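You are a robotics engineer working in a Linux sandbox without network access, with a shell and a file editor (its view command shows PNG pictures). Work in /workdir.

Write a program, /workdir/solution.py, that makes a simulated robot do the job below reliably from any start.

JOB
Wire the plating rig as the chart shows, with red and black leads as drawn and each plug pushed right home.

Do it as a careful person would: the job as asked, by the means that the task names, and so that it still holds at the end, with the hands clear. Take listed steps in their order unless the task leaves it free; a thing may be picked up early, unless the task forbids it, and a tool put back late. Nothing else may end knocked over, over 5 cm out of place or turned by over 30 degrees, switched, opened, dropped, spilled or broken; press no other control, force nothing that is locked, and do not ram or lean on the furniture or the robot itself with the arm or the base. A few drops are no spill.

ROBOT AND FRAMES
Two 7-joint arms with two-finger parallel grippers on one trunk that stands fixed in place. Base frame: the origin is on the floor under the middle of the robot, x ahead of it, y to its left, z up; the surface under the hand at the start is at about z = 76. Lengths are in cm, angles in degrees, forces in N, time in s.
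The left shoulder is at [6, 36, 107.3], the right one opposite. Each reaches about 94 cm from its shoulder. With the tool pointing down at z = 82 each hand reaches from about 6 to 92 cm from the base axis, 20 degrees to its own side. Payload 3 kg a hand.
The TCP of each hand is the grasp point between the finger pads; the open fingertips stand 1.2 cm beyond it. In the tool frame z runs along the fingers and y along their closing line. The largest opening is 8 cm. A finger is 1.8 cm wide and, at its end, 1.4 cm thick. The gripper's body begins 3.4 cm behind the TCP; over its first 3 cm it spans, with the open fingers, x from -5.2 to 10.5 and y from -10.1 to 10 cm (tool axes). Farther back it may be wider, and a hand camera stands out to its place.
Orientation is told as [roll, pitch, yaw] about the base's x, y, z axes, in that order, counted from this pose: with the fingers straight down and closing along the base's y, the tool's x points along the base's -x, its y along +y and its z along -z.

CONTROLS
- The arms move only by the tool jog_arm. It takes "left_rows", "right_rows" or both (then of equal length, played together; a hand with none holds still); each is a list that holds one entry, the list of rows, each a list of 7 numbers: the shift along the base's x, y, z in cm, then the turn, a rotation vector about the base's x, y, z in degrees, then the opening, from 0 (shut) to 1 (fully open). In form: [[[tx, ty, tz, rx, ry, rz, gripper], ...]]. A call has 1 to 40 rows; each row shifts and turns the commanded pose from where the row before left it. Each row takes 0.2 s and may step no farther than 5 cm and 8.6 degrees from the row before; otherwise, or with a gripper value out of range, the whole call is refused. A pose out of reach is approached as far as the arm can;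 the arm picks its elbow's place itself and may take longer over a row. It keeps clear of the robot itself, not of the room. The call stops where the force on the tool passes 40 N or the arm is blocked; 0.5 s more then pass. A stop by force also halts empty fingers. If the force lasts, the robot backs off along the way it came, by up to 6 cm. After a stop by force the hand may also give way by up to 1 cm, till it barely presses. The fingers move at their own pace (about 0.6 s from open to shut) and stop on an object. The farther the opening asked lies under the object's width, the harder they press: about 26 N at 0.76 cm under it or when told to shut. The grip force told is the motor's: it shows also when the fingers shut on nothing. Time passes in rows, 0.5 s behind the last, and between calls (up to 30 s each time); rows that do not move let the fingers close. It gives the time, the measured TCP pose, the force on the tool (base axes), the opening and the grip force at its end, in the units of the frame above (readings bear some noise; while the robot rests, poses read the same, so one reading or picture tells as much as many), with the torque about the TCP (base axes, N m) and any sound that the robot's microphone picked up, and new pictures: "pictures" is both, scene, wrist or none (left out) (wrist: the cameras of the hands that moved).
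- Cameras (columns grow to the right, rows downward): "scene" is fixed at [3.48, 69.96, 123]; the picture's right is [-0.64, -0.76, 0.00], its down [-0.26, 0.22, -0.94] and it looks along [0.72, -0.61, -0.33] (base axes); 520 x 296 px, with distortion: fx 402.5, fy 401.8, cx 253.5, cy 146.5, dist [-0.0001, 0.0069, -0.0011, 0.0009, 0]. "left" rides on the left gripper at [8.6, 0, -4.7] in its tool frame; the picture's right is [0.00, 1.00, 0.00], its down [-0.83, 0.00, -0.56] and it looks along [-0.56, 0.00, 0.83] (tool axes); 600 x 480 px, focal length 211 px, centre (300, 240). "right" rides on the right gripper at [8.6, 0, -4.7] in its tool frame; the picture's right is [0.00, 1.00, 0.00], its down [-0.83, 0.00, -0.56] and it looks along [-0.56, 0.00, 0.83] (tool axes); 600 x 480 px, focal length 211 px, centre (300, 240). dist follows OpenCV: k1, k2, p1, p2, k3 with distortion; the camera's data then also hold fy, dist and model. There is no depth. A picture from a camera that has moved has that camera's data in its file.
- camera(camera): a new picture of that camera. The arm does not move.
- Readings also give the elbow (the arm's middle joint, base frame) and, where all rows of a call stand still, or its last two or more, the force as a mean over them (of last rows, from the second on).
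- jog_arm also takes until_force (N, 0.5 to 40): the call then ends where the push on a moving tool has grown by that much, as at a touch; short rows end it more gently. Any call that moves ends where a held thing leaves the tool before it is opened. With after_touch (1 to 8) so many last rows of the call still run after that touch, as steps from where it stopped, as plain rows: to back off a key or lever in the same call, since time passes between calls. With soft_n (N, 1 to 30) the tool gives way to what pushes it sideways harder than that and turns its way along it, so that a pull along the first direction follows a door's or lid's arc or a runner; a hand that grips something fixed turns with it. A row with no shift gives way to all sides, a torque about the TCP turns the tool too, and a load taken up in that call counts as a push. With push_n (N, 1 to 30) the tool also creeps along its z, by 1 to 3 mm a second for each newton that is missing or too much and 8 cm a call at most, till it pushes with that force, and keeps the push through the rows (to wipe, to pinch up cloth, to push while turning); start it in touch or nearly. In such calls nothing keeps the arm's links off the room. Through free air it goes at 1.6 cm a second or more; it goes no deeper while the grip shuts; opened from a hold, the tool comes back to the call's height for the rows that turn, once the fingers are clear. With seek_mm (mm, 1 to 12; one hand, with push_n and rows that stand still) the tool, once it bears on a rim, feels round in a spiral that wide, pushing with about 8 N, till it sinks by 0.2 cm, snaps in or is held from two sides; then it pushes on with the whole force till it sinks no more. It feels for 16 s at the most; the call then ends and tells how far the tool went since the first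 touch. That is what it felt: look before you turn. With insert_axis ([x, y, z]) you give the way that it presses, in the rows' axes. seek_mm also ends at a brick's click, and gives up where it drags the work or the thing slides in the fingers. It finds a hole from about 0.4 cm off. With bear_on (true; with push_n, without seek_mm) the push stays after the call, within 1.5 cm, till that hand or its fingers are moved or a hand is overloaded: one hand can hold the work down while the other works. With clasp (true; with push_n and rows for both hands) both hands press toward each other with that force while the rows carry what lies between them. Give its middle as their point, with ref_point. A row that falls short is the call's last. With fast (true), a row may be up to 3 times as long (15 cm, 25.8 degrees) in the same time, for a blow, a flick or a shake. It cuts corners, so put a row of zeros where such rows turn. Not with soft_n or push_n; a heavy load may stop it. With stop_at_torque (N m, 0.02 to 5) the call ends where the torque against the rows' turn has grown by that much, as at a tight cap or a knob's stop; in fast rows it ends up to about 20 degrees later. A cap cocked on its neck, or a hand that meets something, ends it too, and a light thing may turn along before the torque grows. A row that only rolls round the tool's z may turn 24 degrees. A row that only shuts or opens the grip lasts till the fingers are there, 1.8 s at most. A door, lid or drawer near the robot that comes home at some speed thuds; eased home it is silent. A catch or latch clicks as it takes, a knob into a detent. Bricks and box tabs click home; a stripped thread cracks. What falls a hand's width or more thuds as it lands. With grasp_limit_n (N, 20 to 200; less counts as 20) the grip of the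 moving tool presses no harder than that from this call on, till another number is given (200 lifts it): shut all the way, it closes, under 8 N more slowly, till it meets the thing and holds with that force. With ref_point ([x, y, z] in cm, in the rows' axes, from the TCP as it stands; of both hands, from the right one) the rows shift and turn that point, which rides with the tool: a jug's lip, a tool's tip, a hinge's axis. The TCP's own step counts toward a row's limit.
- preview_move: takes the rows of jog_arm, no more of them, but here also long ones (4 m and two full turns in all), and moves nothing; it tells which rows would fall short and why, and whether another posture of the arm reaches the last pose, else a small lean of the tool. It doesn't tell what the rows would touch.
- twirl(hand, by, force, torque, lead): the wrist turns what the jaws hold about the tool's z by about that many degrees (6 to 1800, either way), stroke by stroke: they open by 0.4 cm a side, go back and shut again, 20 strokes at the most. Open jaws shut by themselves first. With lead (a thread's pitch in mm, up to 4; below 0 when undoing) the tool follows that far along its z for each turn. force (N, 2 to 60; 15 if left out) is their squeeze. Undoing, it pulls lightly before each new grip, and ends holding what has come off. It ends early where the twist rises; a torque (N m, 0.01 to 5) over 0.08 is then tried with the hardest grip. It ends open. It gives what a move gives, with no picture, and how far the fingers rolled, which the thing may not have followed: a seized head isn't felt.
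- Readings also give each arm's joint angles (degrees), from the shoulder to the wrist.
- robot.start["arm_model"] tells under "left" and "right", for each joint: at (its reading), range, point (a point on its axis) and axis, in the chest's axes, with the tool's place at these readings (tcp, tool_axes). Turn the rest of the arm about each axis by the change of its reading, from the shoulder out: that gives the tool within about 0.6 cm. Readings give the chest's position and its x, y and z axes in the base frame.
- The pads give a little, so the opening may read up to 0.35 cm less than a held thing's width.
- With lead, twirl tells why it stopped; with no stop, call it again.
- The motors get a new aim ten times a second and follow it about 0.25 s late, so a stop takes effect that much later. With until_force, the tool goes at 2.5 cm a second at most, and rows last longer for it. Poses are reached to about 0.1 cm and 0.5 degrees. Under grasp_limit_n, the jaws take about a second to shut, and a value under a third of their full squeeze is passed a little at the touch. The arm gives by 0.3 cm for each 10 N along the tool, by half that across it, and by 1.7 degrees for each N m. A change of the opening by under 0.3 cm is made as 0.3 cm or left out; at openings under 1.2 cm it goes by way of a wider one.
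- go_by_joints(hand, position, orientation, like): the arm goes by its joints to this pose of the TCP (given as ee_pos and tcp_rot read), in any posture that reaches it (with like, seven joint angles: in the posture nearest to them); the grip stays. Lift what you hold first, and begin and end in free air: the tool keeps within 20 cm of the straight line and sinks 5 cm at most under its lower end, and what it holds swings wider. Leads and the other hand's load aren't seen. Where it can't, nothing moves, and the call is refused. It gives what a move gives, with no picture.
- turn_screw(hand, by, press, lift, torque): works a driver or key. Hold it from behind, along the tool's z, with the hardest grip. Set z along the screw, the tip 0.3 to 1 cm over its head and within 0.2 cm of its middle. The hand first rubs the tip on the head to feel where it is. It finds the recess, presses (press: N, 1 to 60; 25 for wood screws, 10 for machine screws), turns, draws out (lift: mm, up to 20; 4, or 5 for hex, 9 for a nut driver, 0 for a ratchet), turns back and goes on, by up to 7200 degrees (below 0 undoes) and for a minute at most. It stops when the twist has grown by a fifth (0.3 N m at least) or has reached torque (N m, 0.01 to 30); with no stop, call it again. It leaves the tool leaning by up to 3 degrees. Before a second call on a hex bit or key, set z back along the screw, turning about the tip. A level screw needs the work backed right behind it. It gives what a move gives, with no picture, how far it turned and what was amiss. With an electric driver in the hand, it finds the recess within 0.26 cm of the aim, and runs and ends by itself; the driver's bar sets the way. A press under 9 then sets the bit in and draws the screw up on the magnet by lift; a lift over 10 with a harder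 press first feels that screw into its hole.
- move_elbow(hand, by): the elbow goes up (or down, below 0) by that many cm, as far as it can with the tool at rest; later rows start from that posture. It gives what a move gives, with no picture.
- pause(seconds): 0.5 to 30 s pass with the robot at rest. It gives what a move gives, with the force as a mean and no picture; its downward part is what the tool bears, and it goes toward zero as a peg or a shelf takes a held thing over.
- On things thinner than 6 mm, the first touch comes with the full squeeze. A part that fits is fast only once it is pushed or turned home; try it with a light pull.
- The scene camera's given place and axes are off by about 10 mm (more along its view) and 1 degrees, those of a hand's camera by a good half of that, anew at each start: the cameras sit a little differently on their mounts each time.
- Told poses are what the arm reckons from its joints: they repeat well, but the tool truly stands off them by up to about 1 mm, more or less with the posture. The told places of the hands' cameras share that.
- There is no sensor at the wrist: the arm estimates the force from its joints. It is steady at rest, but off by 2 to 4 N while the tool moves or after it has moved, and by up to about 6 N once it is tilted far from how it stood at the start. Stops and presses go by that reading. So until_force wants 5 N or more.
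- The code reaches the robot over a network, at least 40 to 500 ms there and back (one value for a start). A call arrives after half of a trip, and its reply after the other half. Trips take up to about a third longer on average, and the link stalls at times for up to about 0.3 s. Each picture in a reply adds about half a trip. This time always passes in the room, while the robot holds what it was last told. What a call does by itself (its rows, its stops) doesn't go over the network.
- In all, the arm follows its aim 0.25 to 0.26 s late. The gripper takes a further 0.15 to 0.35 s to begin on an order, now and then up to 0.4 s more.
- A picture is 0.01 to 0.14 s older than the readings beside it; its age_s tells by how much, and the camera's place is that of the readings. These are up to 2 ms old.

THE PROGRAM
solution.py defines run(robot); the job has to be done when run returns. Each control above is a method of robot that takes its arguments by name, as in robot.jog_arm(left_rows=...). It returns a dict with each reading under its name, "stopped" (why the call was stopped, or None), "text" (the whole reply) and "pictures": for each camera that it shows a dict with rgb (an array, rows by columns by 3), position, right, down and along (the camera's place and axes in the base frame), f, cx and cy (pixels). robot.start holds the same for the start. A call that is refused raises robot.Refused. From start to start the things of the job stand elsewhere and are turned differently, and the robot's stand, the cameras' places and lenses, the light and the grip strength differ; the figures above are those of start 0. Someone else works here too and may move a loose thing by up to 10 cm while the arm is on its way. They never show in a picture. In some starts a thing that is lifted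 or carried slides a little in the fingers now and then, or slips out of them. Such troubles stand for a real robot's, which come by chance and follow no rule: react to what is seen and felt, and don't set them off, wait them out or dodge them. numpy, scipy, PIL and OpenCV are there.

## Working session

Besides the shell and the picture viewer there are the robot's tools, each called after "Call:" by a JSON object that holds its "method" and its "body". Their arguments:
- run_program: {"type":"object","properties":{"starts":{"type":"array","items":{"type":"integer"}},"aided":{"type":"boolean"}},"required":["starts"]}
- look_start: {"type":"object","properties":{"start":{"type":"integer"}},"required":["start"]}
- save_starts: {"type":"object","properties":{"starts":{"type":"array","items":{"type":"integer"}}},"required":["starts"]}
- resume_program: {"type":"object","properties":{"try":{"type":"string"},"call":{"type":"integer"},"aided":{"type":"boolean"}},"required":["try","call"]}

Start 0 reads:
clock: 0.0
left_ee_pos: [51.13, 29.55, 109.06]
left_tcp_rot: [0.0, -0.1, 0.1]
left_force: [0.0, 0.0, 0.0]
left_moment: [0.0, 0.0, 0.0]
left_grip_width: 8.0
left_grasp_force: 0.1
left_joint angles: [2.7, -16.8, 5.0, 133.9, 1.6, 62.7, 6.9]
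left_elbow: [4.71, 35.28, 139.89]
right_ee_pos: [57.29, -20.84, 109.95]
right_tcp_rot: [-0.1, 0.0, 0.0]
right_force: [0.0, 0.0, 0.0]
right_moment: [0.0, 0.0, 0.0]
right_grip_width: 8.0
right_grasp_force: 0.1
right_joint angles: [11.5, -3.4, 4.9, 118.3, 0.2, 65.1, 16.3]
right_elbow: [12.1, -34.1, 139.32]
chest position: [0.01, 0.0, 107.29]
chest axes: [[1.0, -0.0002, 0.0], [0.0002, 1.0, 0.0], [0.0, 0.0, 1.0]]
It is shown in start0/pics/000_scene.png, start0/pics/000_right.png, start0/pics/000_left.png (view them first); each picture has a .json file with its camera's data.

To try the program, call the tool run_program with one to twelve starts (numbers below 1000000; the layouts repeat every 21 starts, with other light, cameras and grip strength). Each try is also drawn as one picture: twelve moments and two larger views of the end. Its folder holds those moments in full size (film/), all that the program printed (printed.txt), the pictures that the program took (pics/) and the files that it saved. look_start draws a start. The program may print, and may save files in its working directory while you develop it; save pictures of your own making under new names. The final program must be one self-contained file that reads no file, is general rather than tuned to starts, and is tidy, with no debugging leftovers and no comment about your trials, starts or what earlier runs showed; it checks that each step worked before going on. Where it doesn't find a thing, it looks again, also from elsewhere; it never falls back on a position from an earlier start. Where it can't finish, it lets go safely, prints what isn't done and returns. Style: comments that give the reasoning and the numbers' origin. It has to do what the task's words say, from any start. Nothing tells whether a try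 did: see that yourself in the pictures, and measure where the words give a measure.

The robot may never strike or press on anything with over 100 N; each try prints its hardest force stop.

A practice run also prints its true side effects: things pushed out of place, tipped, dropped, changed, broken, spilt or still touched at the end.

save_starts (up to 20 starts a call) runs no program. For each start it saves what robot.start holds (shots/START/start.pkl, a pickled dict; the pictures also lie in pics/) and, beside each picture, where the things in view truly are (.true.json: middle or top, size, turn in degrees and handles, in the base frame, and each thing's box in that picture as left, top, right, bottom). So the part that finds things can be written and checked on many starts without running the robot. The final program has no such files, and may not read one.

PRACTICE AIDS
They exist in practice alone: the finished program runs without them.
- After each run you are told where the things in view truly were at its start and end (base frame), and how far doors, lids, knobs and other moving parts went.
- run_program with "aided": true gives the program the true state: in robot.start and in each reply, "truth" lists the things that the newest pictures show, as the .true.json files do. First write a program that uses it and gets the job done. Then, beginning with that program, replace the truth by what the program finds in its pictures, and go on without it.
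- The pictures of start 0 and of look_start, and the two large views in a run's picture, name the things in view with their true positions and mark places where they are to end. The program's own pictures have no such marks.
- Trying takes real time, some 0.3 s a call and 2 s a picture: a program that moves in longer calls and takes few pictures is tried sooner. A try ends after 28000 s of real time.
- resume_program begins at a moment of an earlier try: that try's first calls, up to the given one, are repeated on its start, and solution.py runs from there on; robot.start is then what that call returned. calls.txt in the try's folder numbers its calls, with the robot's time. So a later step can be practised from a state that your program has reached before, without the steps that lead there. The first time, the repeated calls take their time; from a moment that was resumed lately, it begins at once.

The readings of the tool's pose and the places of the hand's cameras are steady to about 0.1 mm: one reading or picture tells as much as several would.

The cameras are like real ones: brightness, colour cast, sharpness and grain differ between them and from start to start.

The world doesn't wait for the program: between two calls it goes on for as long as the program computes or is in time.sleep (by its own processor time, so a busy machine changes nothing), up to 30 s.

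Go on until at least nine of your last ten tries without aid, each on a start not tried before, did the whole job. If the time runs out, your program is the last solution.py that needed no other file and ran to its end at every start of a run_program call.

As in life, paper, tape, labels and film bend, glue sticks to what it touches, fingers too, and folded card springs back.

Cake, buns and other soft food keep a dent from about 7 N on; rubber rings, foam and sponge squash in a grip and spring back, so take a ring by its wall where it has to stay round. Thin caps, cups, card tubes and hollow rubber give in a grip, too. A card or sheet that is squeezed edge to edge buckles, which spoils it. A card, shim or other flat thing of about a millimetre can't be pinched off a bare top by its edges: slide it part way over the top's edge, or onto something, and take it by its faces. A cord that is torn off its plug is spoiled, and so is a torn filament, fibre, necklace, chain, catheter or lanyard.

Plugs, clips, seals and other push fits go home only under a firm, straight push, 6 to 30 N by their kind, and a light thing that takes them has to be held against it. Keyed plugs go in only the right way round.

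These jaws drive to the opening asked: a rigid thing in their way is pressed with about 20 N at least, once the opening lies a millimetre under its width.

```bash
cd /workdir; ls -laR . | head -50; for f in start0/pics/*.json; do echo $f; cat $f; echo; done; nproc; free -g; python3 -c "import numpy, scipy, cv2, PIL; print(numpy.__version__, scipy.__version__, cv2.__version__, PIL.__version__)"; python3 --version; pip list 2>/dev/null
```

```text
.:
total 16
drwxr-xr-x  4 agent agent 4096 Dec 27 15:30 .
drwxr-xr-x 22 root  root  4096 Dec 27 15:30 ..
drwxr-xr-x  2 agent agent 4096 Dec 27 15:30 pics
drwxr-xr-x  3 agent agent 4096 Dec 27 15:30 start0

./pics:
total 8
drwxr-xr-x 2 agent agent 4096 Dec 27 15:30 .
drwxr-xr-x 4 agent agent 4096 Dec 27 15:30 ..

./start0:
total 12
drwxr-xr-x 3 agent agent 4096 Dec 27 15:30 .
drwxr-xr-x 4 agent agent 4096 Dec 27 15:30 ..
drwxr-xr-x 2 agent agent 4096 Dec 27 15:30 pics

./start0/pics:
total 1136
drwxr-xr-x 2 agent agent   4096 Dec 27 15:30 .
drwxr-xr-x 3 agent agent   4096 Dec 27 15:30 ..
-rw-r--r-- 1 agent agent    192 Jan  1  1970 000_left.json
-rw-r--r-- 1 agent agent 444528 Jan  1  1970 000_left.png
-rw-r--r-- 1 agent agent    193 Jan  1  1970 000_right.json
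-rw-r--r-- 1 agent agent 424780 Jan  1  1970 000_right.png
-rw-r--r-- 1 agent agent    273 Jan  1  1970 000_scene.json
-rw-r--r-- 1 agent agent 267811 Jan  1  1970 000_scene.png
start0/pics/000_left.json
{"position": [42.56, 29.48, 113.73], "right": [-0.0014, 1.0, 0.0001], "down": [0.8259, 0.001, 0.5639], "along": [0.5639, 0.0009, -0.8259], "f": 211.3, "cx": 300.0, "cy": 240.0, "age_s": 0.039}
start0/pics/000_right.json
{"position": [48.69, -20.89, 114.77], "right": [-0.0004, 1.0, -0.0013], "down": [0.8271, 0.001, 0.562], "along": [0.562, -0.0008, -0.8271], "f": 211.3, "cx": 300.0, "cy": 240.0, "age_s": 0.052}
start0/pics/000_scene.json
{"position": [3.48, 69.96, 123.0], "right": [-0.6448, -0.7644, 0.0], "down": [-0.2558, 0.2158, -0.9423], "along": [0.7203, -0.6076, -0.3347], "f": 402.5, "cx": 253.5, "cy": 146.5, "fy": 401.8, "dist": [-0.0001, 0.0069, -0.0011, 0.0009, 0], "model": "radial", "age_s": 0.05}
2
               total        used        free      shared  buff/cache   available
Mem:               3           0           3           0           0           3
Swap:              0           0           0
2.3.5 1.16.1 4.12.0 12.3.0
Python 3.13.15
```

View /workdir/start0/pics/000_scene.png

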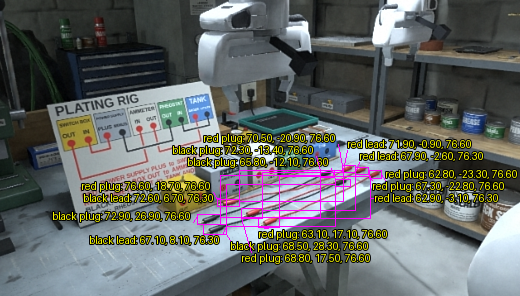

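View /workdir/start0/pics/000_right.png

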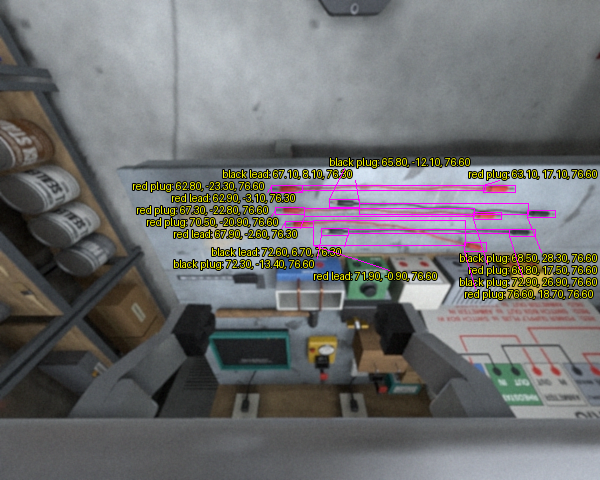

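View /workdir/start0/pics/000_left.png

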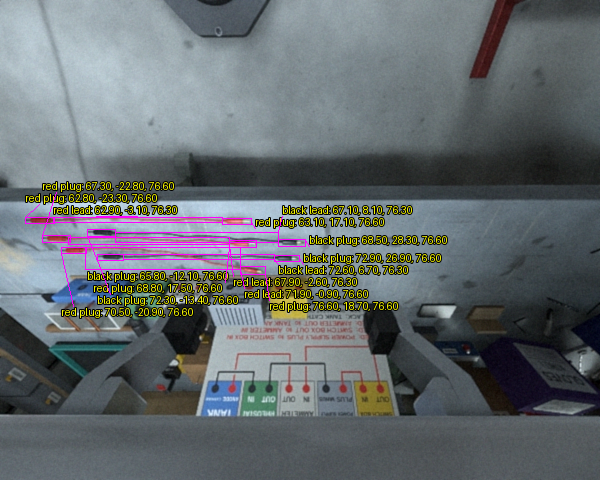

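Call:
{"method": "save_starts", "body": {"starts": [0,1,2,3,4,5,6,7,8,9,10,11,12,13,14,15,16,17,18,19]}}

```text
shots/0: start.pkl, pics/000_scene.true.json, pics/000_right.true.json, pics/000_left.true.json
shots/1: start.pkl, pics/000_scene.true.json, pics/000_right.true.json, pics/000_left.true.json
shots/2: start.pkl, pics/000_scene.true.json, pics/000_right.true.json, pics/000_left.true.json
shots/3: start.pkl, pics/000_scene.true.json, pics/000_right.true.json, pics/000_left.true.json
shots/4: start.pkl, pics/000_scene.true.json, pics/000_right.true.json, pics/000_left.true.json
shots/5: start.pkl, pics/000_scene.true.json, pics/000_right.true.json, pics/000_left.true.json
shots/6: start.pkl, pics/000_scene.true.json, pics/000_right.true.json, pics/000_left.true.json
shots/7: start.pkl, pics/000_scene.true.json, pics/000_right.true.json, pics/000_left.true.json
shots/8: start.pkl, pics/000_scene.true.json, pics/000_right.true.json, pics/000_left.true.json
shots/9: start.pkl, pics/000_scene.true.json, pics/000_right.true.json, pics/000_left.true.json
shots/10: start.pkl, pics/000_scene.true.json, pics/000_right.true.json, pics/000_left.true.json
shots/11: start.pkl, pics/000_scene.true.json, pics/000_right.true.json, pics/000_left.true.json
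shots/12: start.pkl, pics/000_scene.true.json, pics/000_right.true.json, pics/000_left.true.json
shots/13: start.pkl, pics/000_scene.true.json, pics/000_right.true.json, pics/000_left.true.json
shots/14: start.pkl, pics/000_scene.true.json, pics/000_right.true.json, pics/000_left.true.json
shots/15: start.pkl, pics/000_scene.true.json, pics/000_right.true.json, pics/000_left.true.json
shots/16: start.pkl, pics/000_scene.true.json, pics/000_right.true.json, pics/000_left.true.json
shots/17: start.pkl, pics/000_scene.true.json, pics/000_right.true.json, pics/000_left.true.json
shots/18: start.pkl, pics/000_scene.true.json, pics/000_right.true.json, pics/000_left.true.json
shots/19: start.pkl, pics/000_scene.true.json, pics/000_right.true.json, pics/000_left.true.json
```

Call:
{"method": "look_start", "body": {"start": 1}}

```text
clock: 0.0
left_ee_pos: [59.63, 24.94, 108.61]
left_tcp_rot: [0.0, 0.0, 0.0]
left_force: [0.0, 0.0, 0.0]
left_moment: [0.0, 0.0, 0.0]
left_grip_width: 7.99
left_grasp_force: 0.1
left_joint angles: [4.3, -0.7, 7.3, 117.1, 0.1, 63.6, 11.6]
left_elbow: [13.72, 34.4, 138.99]
right_ee_pos: [65.24, -23.6, 106.07]
right_tcp_rot: [0.0, 0.0, 0.0]
right_force: [0.0, 0.0, 0.0]
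right_moment: [0.0, 0.0, 0.0]
right_grip_width: 7.99
right_grasp_force: 0.1
right_joint angles: [7.3, 10.4, 4.8, 106.8, -1.0, 62.9, 12.5]
right_elbow: [19.6, -33.6, 136.9]
chest position: [0.0, -0.0, 107.29]
chest axes: [[1.0, -0.0002, 0.0], [0.0002, 1.0, 0.0], [0.0, 0.0, 1.0]]
pictures: runs/002_start1/pics/000_scene.png, runs/002_start1/pics/000_right.png, runs/002_start1/pics/000_left.png
```

```bash
cd /workdir; ls -R shots/0; cat shots/0/pics/000_scene.true.json; echo; cat shots/0/pics/000_left.true.json; python3 -c "
import pickle
d=pickle.load(open('shots/0/start.pkl','rb'))
for k,v in d.items():
    if k=='pictures':
        for c,p in v.items(): print(c,{a:(b if a!='rgb' else b.shape) for a,b in p.items()})
    else: print(k,':',v)
"
```

```text
shots/0:
pics
start.pkl

shots/0/pics:
000_left.json
000_left.png
000_left.true.json
000_right.json
000_right.png
000_right.true.json
000_scene.json
000_scene.png
000_scene.true.json
{"time_s": 0.0, "things": [{"name": "red lead", "centre": [62.9, -3.1, 76.3], "corners": [[62.8, -20.6, 76.6], [63.1, 14.4, 76.6], [63.1, 14.4, 76.6], [62.8, -20.6, 76.6]], "top_z": 76.6, "box": [279, 176, 370, 218]}, {"name": "red plug", "centre": [63.1, 17.1, 76.6], "size": [1.3, 1.3, 5.8], "yaw": 179.0, "tilt": 90, "foot_top_z": [75.9, 77.4], "box": [258, 217, 279, 227]}, {"name": "red plug", "centre": [62.8, -23.3, 76.6], "size": [1.3, 1.3, 5.8], "yaw": 0.0, "tilt": 90, "foot_top_z": [75.9, 77.4], "box": [369, 170, 381, 178]}, {"name": "black lead", "centre": [67.1, 8.1, 76.3], "corners": [[68.3, 25.6, 76.6], [68.3, 25.6, 76.6], [65.9, -9.4, 76.6], [65.9, -9.4, 76.6]], "top_z": 76.6, "box": [226, 184, 335, 226]}, {"name": "black plug", "centre": [68.5, 28.3, 76.6], "size": [1.3, 1.3, 5.8], "yaw": 168.0, "tilt": 90, "foot_top_z": [76.0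, 77.3], "box": [203, 224, 226, 234]}, {"name": "black plug", "centre": [65.8, -12.1, 76.6], "size": [1.3, 1.3, 5.8], "yaw": 4.0, "tilt": 90, "foot_top_z": [76.0, 77.3], "box": [335, 179, 350, 186]}, {"name": "red lead", "centre": [67.9, -2.6, 76.3], "corners": [[68.7, 14.8, 76.6], [68.7, 14.8, 76.6], [67.3, -20.1, 76.6], [67.3, -20.1, 76.6]], "top_z": 76.6, "box": [262, 172, 355, 210]}, {"name": "red plug", "centre": [68.8, 17.5, 76.6], "size": [1.3, 1.3, 5.8], "yaw": 177.0, "tilt": 90, "foot_top_z": [75.9, 77.4], "box": [241, 208, 262, 218]}, {"name": "red plug", "centre": [67.3, -22.8, 76.6], "size": [1.3, 1.3, 5.8], "yaw": -2.0, "tilt": 90, "foot_top_z": [75.9, 77.4], "box": [355, 167, 368, 174]}, {"name": "black lead", "centre": [72.6, 6.7, 76.3], "corners": [[72.4, -10.8, 76.6], [72.8, 24.3, 76.6], [72.8, 24.3, 76.6], [72.4, -10.8, 76.6]], "top_z": 76.6, "box": [220, 175, 320, 217]}, {"name": "black plug", "centre": [72.9, 26.9, 76.6], "size": [1.3, 1.3, 5.8], "yaw": -2.0, "tilt": 90, "foot_top_z": [75.9, 77.4], "box": [197, 214, 220, 224]}, {"name": "black plug", "centre": [72.3, -13.4, 76.6], "size": [1.3, 1.3, 5.8], "yaw": 178.0, "tilt": 90, "foot_top_z": [75.9, 77.4], "box": [320, 170, 334, 177]}, {"name": "red lead", "centre": [71.9, -0.9, 76.6], "corners": [[75.9, 16.0, 76.6], [75.9, 16.0, 76.6], [70.3, -18.2, 76.6], [70.3, -18.2, 76.6]], "top_z": 77.0, "box": [239, 170, 343, 201]}, {"name": "red plug", "centre": [76.6, 18.7, 76.6], "size": [1.3, 1.3, 5.8], "yaw": 165.0, "tilt": 90, "foot_top_z": [75.7, 77.6], "box": [217, 199, 239, 206]}, {"name": "red plug", "centre": [70.5, -20.9, 76.6], "size": [1.3, 1.3, 5.8], "yaw": 3.0, "tilt": 90, "foot_top_z": [75.7, 77.6], "box": [342, 165, 355, 172]}]}
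{"time_s": 0.0, "things": [{"name": "red lead", "centre": [62.9, -3.1, 76.3], "corners": [[62.8, -20.6, 76.6], [63.1, 14.4, 76.6], [63.1, 14.4, 76.6], [62.8, -20.6, 76.6]], "top_z": 76.6, "box": [53, 217, 222, 222]}, {"name": "red plug", "centre": [63.1, 17.1, 76.6], "size": [1.3, 1.3, 5.8], "yaw": 179.0, "tilt": 90, "foot_top_z": [75.9, 77.4], "box": [222, 218, 251, 224]}, {"name": "red plug", "centre": [62.8, -23.3, 76.6], "size": [1.3, 1.3, 5.8], "yaw": 0.0, "tilt": 90, "foot_top_z": [75.9, 77.4], "box": [25, 217, 54, 223]}, {"name": "black lead", "centre": [67.1, 8.1, 76.3], "corners": [[68.3, 25.6, 76.6], [68.3, 25.6, 76.6], [65.9, -9.4, 76.6], [65.9, -9.4, 76.6]], "top_z": 76.6, "box": [115, 232, 278, 242]}, {"name": "black plug", "centre": [68.5, 28.3, 76.6], "size": [1.3, 1.3, 5.8], "yaw": 168.0, "tilt": 90, "foot_top_z": [76.0, 77.3], "box": [278, 239, 305, 246]}, {"name": "black plug", "centre": [65.8, -12.1, 76.6], "size": [1.3, 1.3, 5.8], "yaw": 4.0, "tilt": 90, "foot_top_z": [76.0, 77.3], "box": [87, 229, 115, 236]}, {"name": "red lead", "centre": [67.9, -2.6, 76.3], "corners": [[68.7, 14.8, 76.6], [68.7, 14.8, 76.6], [67.3, -20.1, 76.6], [67.3, -20.1, 76.6]], "top_z": 76.6, "box": [68, 237, 229, 244]}, {"name": "red plug", "centre": [68.8, 17.5, 76.6], "size": [1.3, 1.3, 5.8], "yaw": 177.0, "tilt": 90, "foot_top_z": [75.9, 77.4], "box": [229, 240, 256, 247]}, {"name": "red plug", "centre": [67.3, -22.8, 76.6], "size": [1.3, 1.3, 5.8], "yaw": -2.0, "tilt": 90, "foot_top_z": [75.9, 77.4], "box": [42, 235, 70, 242]}, {"name": "black lead", "centre": [72.6, 6.7, 76.3], "corners": [[72.4, -10.8, 76.6], [72.8, 24.3, 76.6], [72.8, 24.3, 76.6], [72.4, -10.8, 76.6]], "top_z": 76.6, "box": [123, 254, 274, 259]}, {"name": "black plug", "centre": [72.9, 26.9, 76.6], "size":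 [1.3, 1.3, 5.8], "yaw": -2.0, "tilt": 90, "foot_top_z": [75.9, 77.4], "box": [274, 255, 299, 261]}, {"name": "black plug", "centre": [72.3, -13.4, 76.6], "size": [1.3, 1.3, 5.8], "yaw": 178.0, "tilt": 90, "foot_top_z": [75.9, 77.4], "box": [97, 254, 123, 260]}, {"name": "red lead", "centre": [71.9, -0.9, 76.6], "corners": [[75.9, 16.0, 76.6], [75.9, 16.0, 76.6], [70.3, -18.2, 76.6], [70.3, -18.2, 76.6]], "top_z": 77.0, "box": [85, 247, 240, 269]}, {"name": "red plug", "centre": [76.6, 18.7, 76.6], "size": [1.3, 1.3, 5.8], "yaw": 165.0, "tilt": 90, "foot_top_z": [75.7, 77.6], "box": [240, 266, 265, 274]}, {"name": "red plug", "centre": [70.5, -20.9, 76.6], "size": [1.3, 1.3, 5.8], "yaw": 3.0, "tilt": 90, "foot_top_z": [75.7, 77.6], "box": [61, 247, 86, 253]}]}stopped : None
text : clock: 0.0
left_ee_pos: [51.13, 29.55, 109.06]
left_tcp_rot: [0.0, -0.1, 0.1]
left_force: [0.0, 0.0, 0.0]
left_moment: [0.0, 0.0, 0.0]
left_grip_width: 8.0
left_grasp_force: 0.1
left_joint angles: [2.7, -16.8, 5.0, 133.9, 1.6, 62.7, 6.9]
left_elbow: [4.71, 35.28, 139.89]
right_ee_pos: [57.29, -20.84, 109.95]
right_tcp_rot: [-0.1, 0.0, 0.0]
right_force: [0.0, 0.0, 0.0]
right_moment: [0.0, 0.0, 0.0]
right_grip_width: 8.0
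right_grasp_force: 0.1
right_joint angles: [11.5, -3.4, 4.9, 118.3, 0.2, 65.1, 16.3]
right_elbow: [12.1, -34.1, 139.32]
chest position: [0.01, 0.0, 107.29]
chest axes: [[1.0, -0.0002, 0.0], [0.0002, 1.0, 0.0], [0.0, 0.0, 1.0]]
clock : 0.0
left_ee_pos : [51.13, 29.55, 109.06]
left_tcp_rot : [0.0, -0.1, 0.1]
left_force : [0.0, 0.0, 0.0]
left_moment : [0.0, 0.0, 0.0]
left_grip_width : 8.0
left_grasp_force : 0.1
left_joint angles : [2.7, -16.8, 5.0, 133.9, 1.6, 62.7, 6.9]
left_elbow : [4.71, 35.28, 139.89]
right_ee_pos : [57.29, -20.84, 109.95]
right_tcp_rot : [-0.1, 0.0, 0.0]
right_force : [0.0, 0.0, 0.0]
right_moment : [0.0, 0.0, 0.0]
right_grip_width : 8.0
right_grasp_force : 0.1
right_joint angles : [11.5, -3.4, 4.9, 118.3, 0.2, 65.1, 16.3]
right_elbow : [12.1, -34.1, 139.32]
chest position : [0.01, 0.0, 107.29]
chest axes : [[1.0, -0.0002, 0.0], [0.0002, 1.0, 0.0], [0.0, 0.0, 1.0]]
scene {'position': array([  3.48,  69.96, 123.  ]), 'right': array([-0.6448, -0.7644,  0.    ]), 'down': array([-0.2558,  0.2158, -0.9423]), 'along': array([ 0.7203, -0.6076, -0.3347]), 'f': 402.5, 'cx': 253.5, 'cy': 146.5, 'fy': 401.8, 'dist': array([-0.0001,  0.0069, -0.0011,  0.0009,  0.    ]), 'model': 'radial', 'age_s': 0.05, 'rgb': (296, 520, 3)}
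right {'position': array([ 48.69, -20.89, 114.77]), 'right': array([-4.0e-04,  1.0e+00, -1.3e-03]), 'down': array([0.8271, 0.001 , 0.562 ]), 'along': array([ 5.620e-01, -8.000e-04, -8.271e-01]), 'f': 211.3, 'cx': 300.0, 'cy': 240.0, 'age_s': 0.052, 'rgb': (480, 600, 3)}
left {'position': array([ 42.56,  29.48, 113.73]), 'right': array([-1.4e-03,  1.0e+00,  1.0e-04]), 'down': array([0.8259, 0.001 , 0.5639]), 'along': array([ 0.5639,  0.0009, -0.8259]), 'f': 211.3, 'cx': 300.0, 'cy': 240.0, 'age_s': 0.039, 'rgb': (480, 600, 3)}
arm_model : {'left': {'at': [2.75, -16.79, 5.01, 133.89, 1.6, 62.71, 6.89], 'range': [[-164.0, 164.0], [-99.0, 99.0], [-164.0, 164.0], [6.0, 174.0], [-164.0, 164.0], [-33.0, 179.0], [-209.0, 119.0]], 'point': [[6.0, 36.0, 0.0], [6.0, 36.0, 0.0], [-3.12, 36.44, 30.25], [4.71, 35.34, 32.63], [42.34, 30.61, 22.44], [42.34, 30.61, 22.44], [51.11, 29.57, 11.76]], 'axis': [[0.0, 0.0, -1.0], [0.048, 0.9988, 0.0], [0.2886, -0.0139, -0.9574], [0.1313, 0.991, 0.0252], [-0.8835, 0.1055, 0.4563], [0.1187, 0.9929, 0.0004], [-0.0025, -0.0001, 1.0]], 'slides': [False, False, False, False, False, False, False], 'tcp': [51.13, 29.57, 1.76], 'tool_axes': [[-1.0, -0.0012, -0.0025], [-0.0012, 1.0, 0.0001], [0.0025, 0.0001, -1.0]]}, 'right': {'at': [11.52, -3.4, 4.89, 118.28, 0.25, 65.1, 16.27], 'range': [[-164.0, 164.0], [-99.0, 99.0], [-164.0, 164.0], [6.0, 174.0], [-164.0, 164.0], [-33.0, 179.0], [-209.0, 119.0]], 'point': [[6.0, -36.0, 0.0], [6.0, -36.0, 0.0], [4.16, -36.37, 31.54], [12.06, -34.05, 32.03], [48.82, -23.28, 23.36], [48.82, -23.28, 23.36], [57.28, -20.82, 12.66]], 'axis': [[0.0, 0.0, 1.0], [-0.1997, 0.9799, 0.0], [-0.0582, -0.0118, 0.9982], [-0.2822, 0.9593, -0.0051], [0.8709, 0.254, -0.4208], [-0.2805, 0.9599, -0.0012], [0.0006, -0.0011, -1.0]], 'slides':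 [False, False, False, False, False, False, False], 'tcp': [57.28, -20.83, 2.66], 'tool_axes': [[-1.0, -0.0003, -0.0006], [-0.0003, 1.0, -0.0011], [0.0006, -0.0011, -1.0]]}}
```

View /workdir/runs/002_start1/pics/000_scene.png

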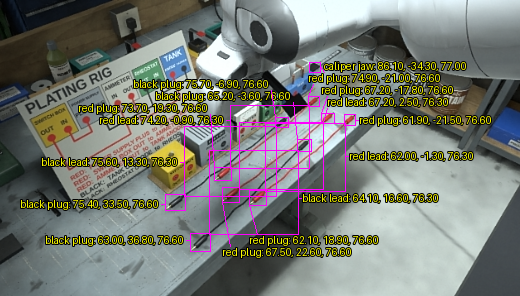

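```bash
cd /workdir; mkdir -p dev; cat > dev/mont.py <<'E'
import sys, cv2, numpy as np
def mont(files, out, cols=2, scale=1.0, crop=None, rot=False):
    ims=[]
    for f in files:
        im=cv2.imread(f)
        if crop: im=im[crop[1]:crop[3],crop[0]:crop[2]]
        if rot: im=im[::-1,::-1]
        im=cv2.resize(im,None,fx=scale,fy=scale,interpolation=cv2.INTER_CUBIC)
        cv2.putText(im,f[-28:],(3,12),0,0.4,(0,255,255),1)
        ims.append(im)
    h=max(i.shape[0] for i in ims); w=max(i.shape[1] for i in ims)
    rows=(len(ims)+cols-1)//cols
    M=np.zeros((rows*h,cols*w,3),np.uint8)
    for k,i in enumerate(ims):
        M[(k//cols)*h:(k//cols)*h+i.shape[0],(k%cols)*w:(k%cols)*w+i.shape[1]]=i
    cv2.imwrite(out,M)
E
python3 -c "
import sys; sys.path.insert(0,'dev')
from mont import *
mont(['shots/0/pics/000_scene.png'],'dev/a.png',1,3)
mont(['shots/%d/pics/000_scene.png'%i for i in range(12)],'dev/b.png',3,1.2)
mont(['shots/%d/pics/000_scene.png'%i for i in range(12,20)],'dev/c.png',3,1.2)
"
```

```text
(no output)
```

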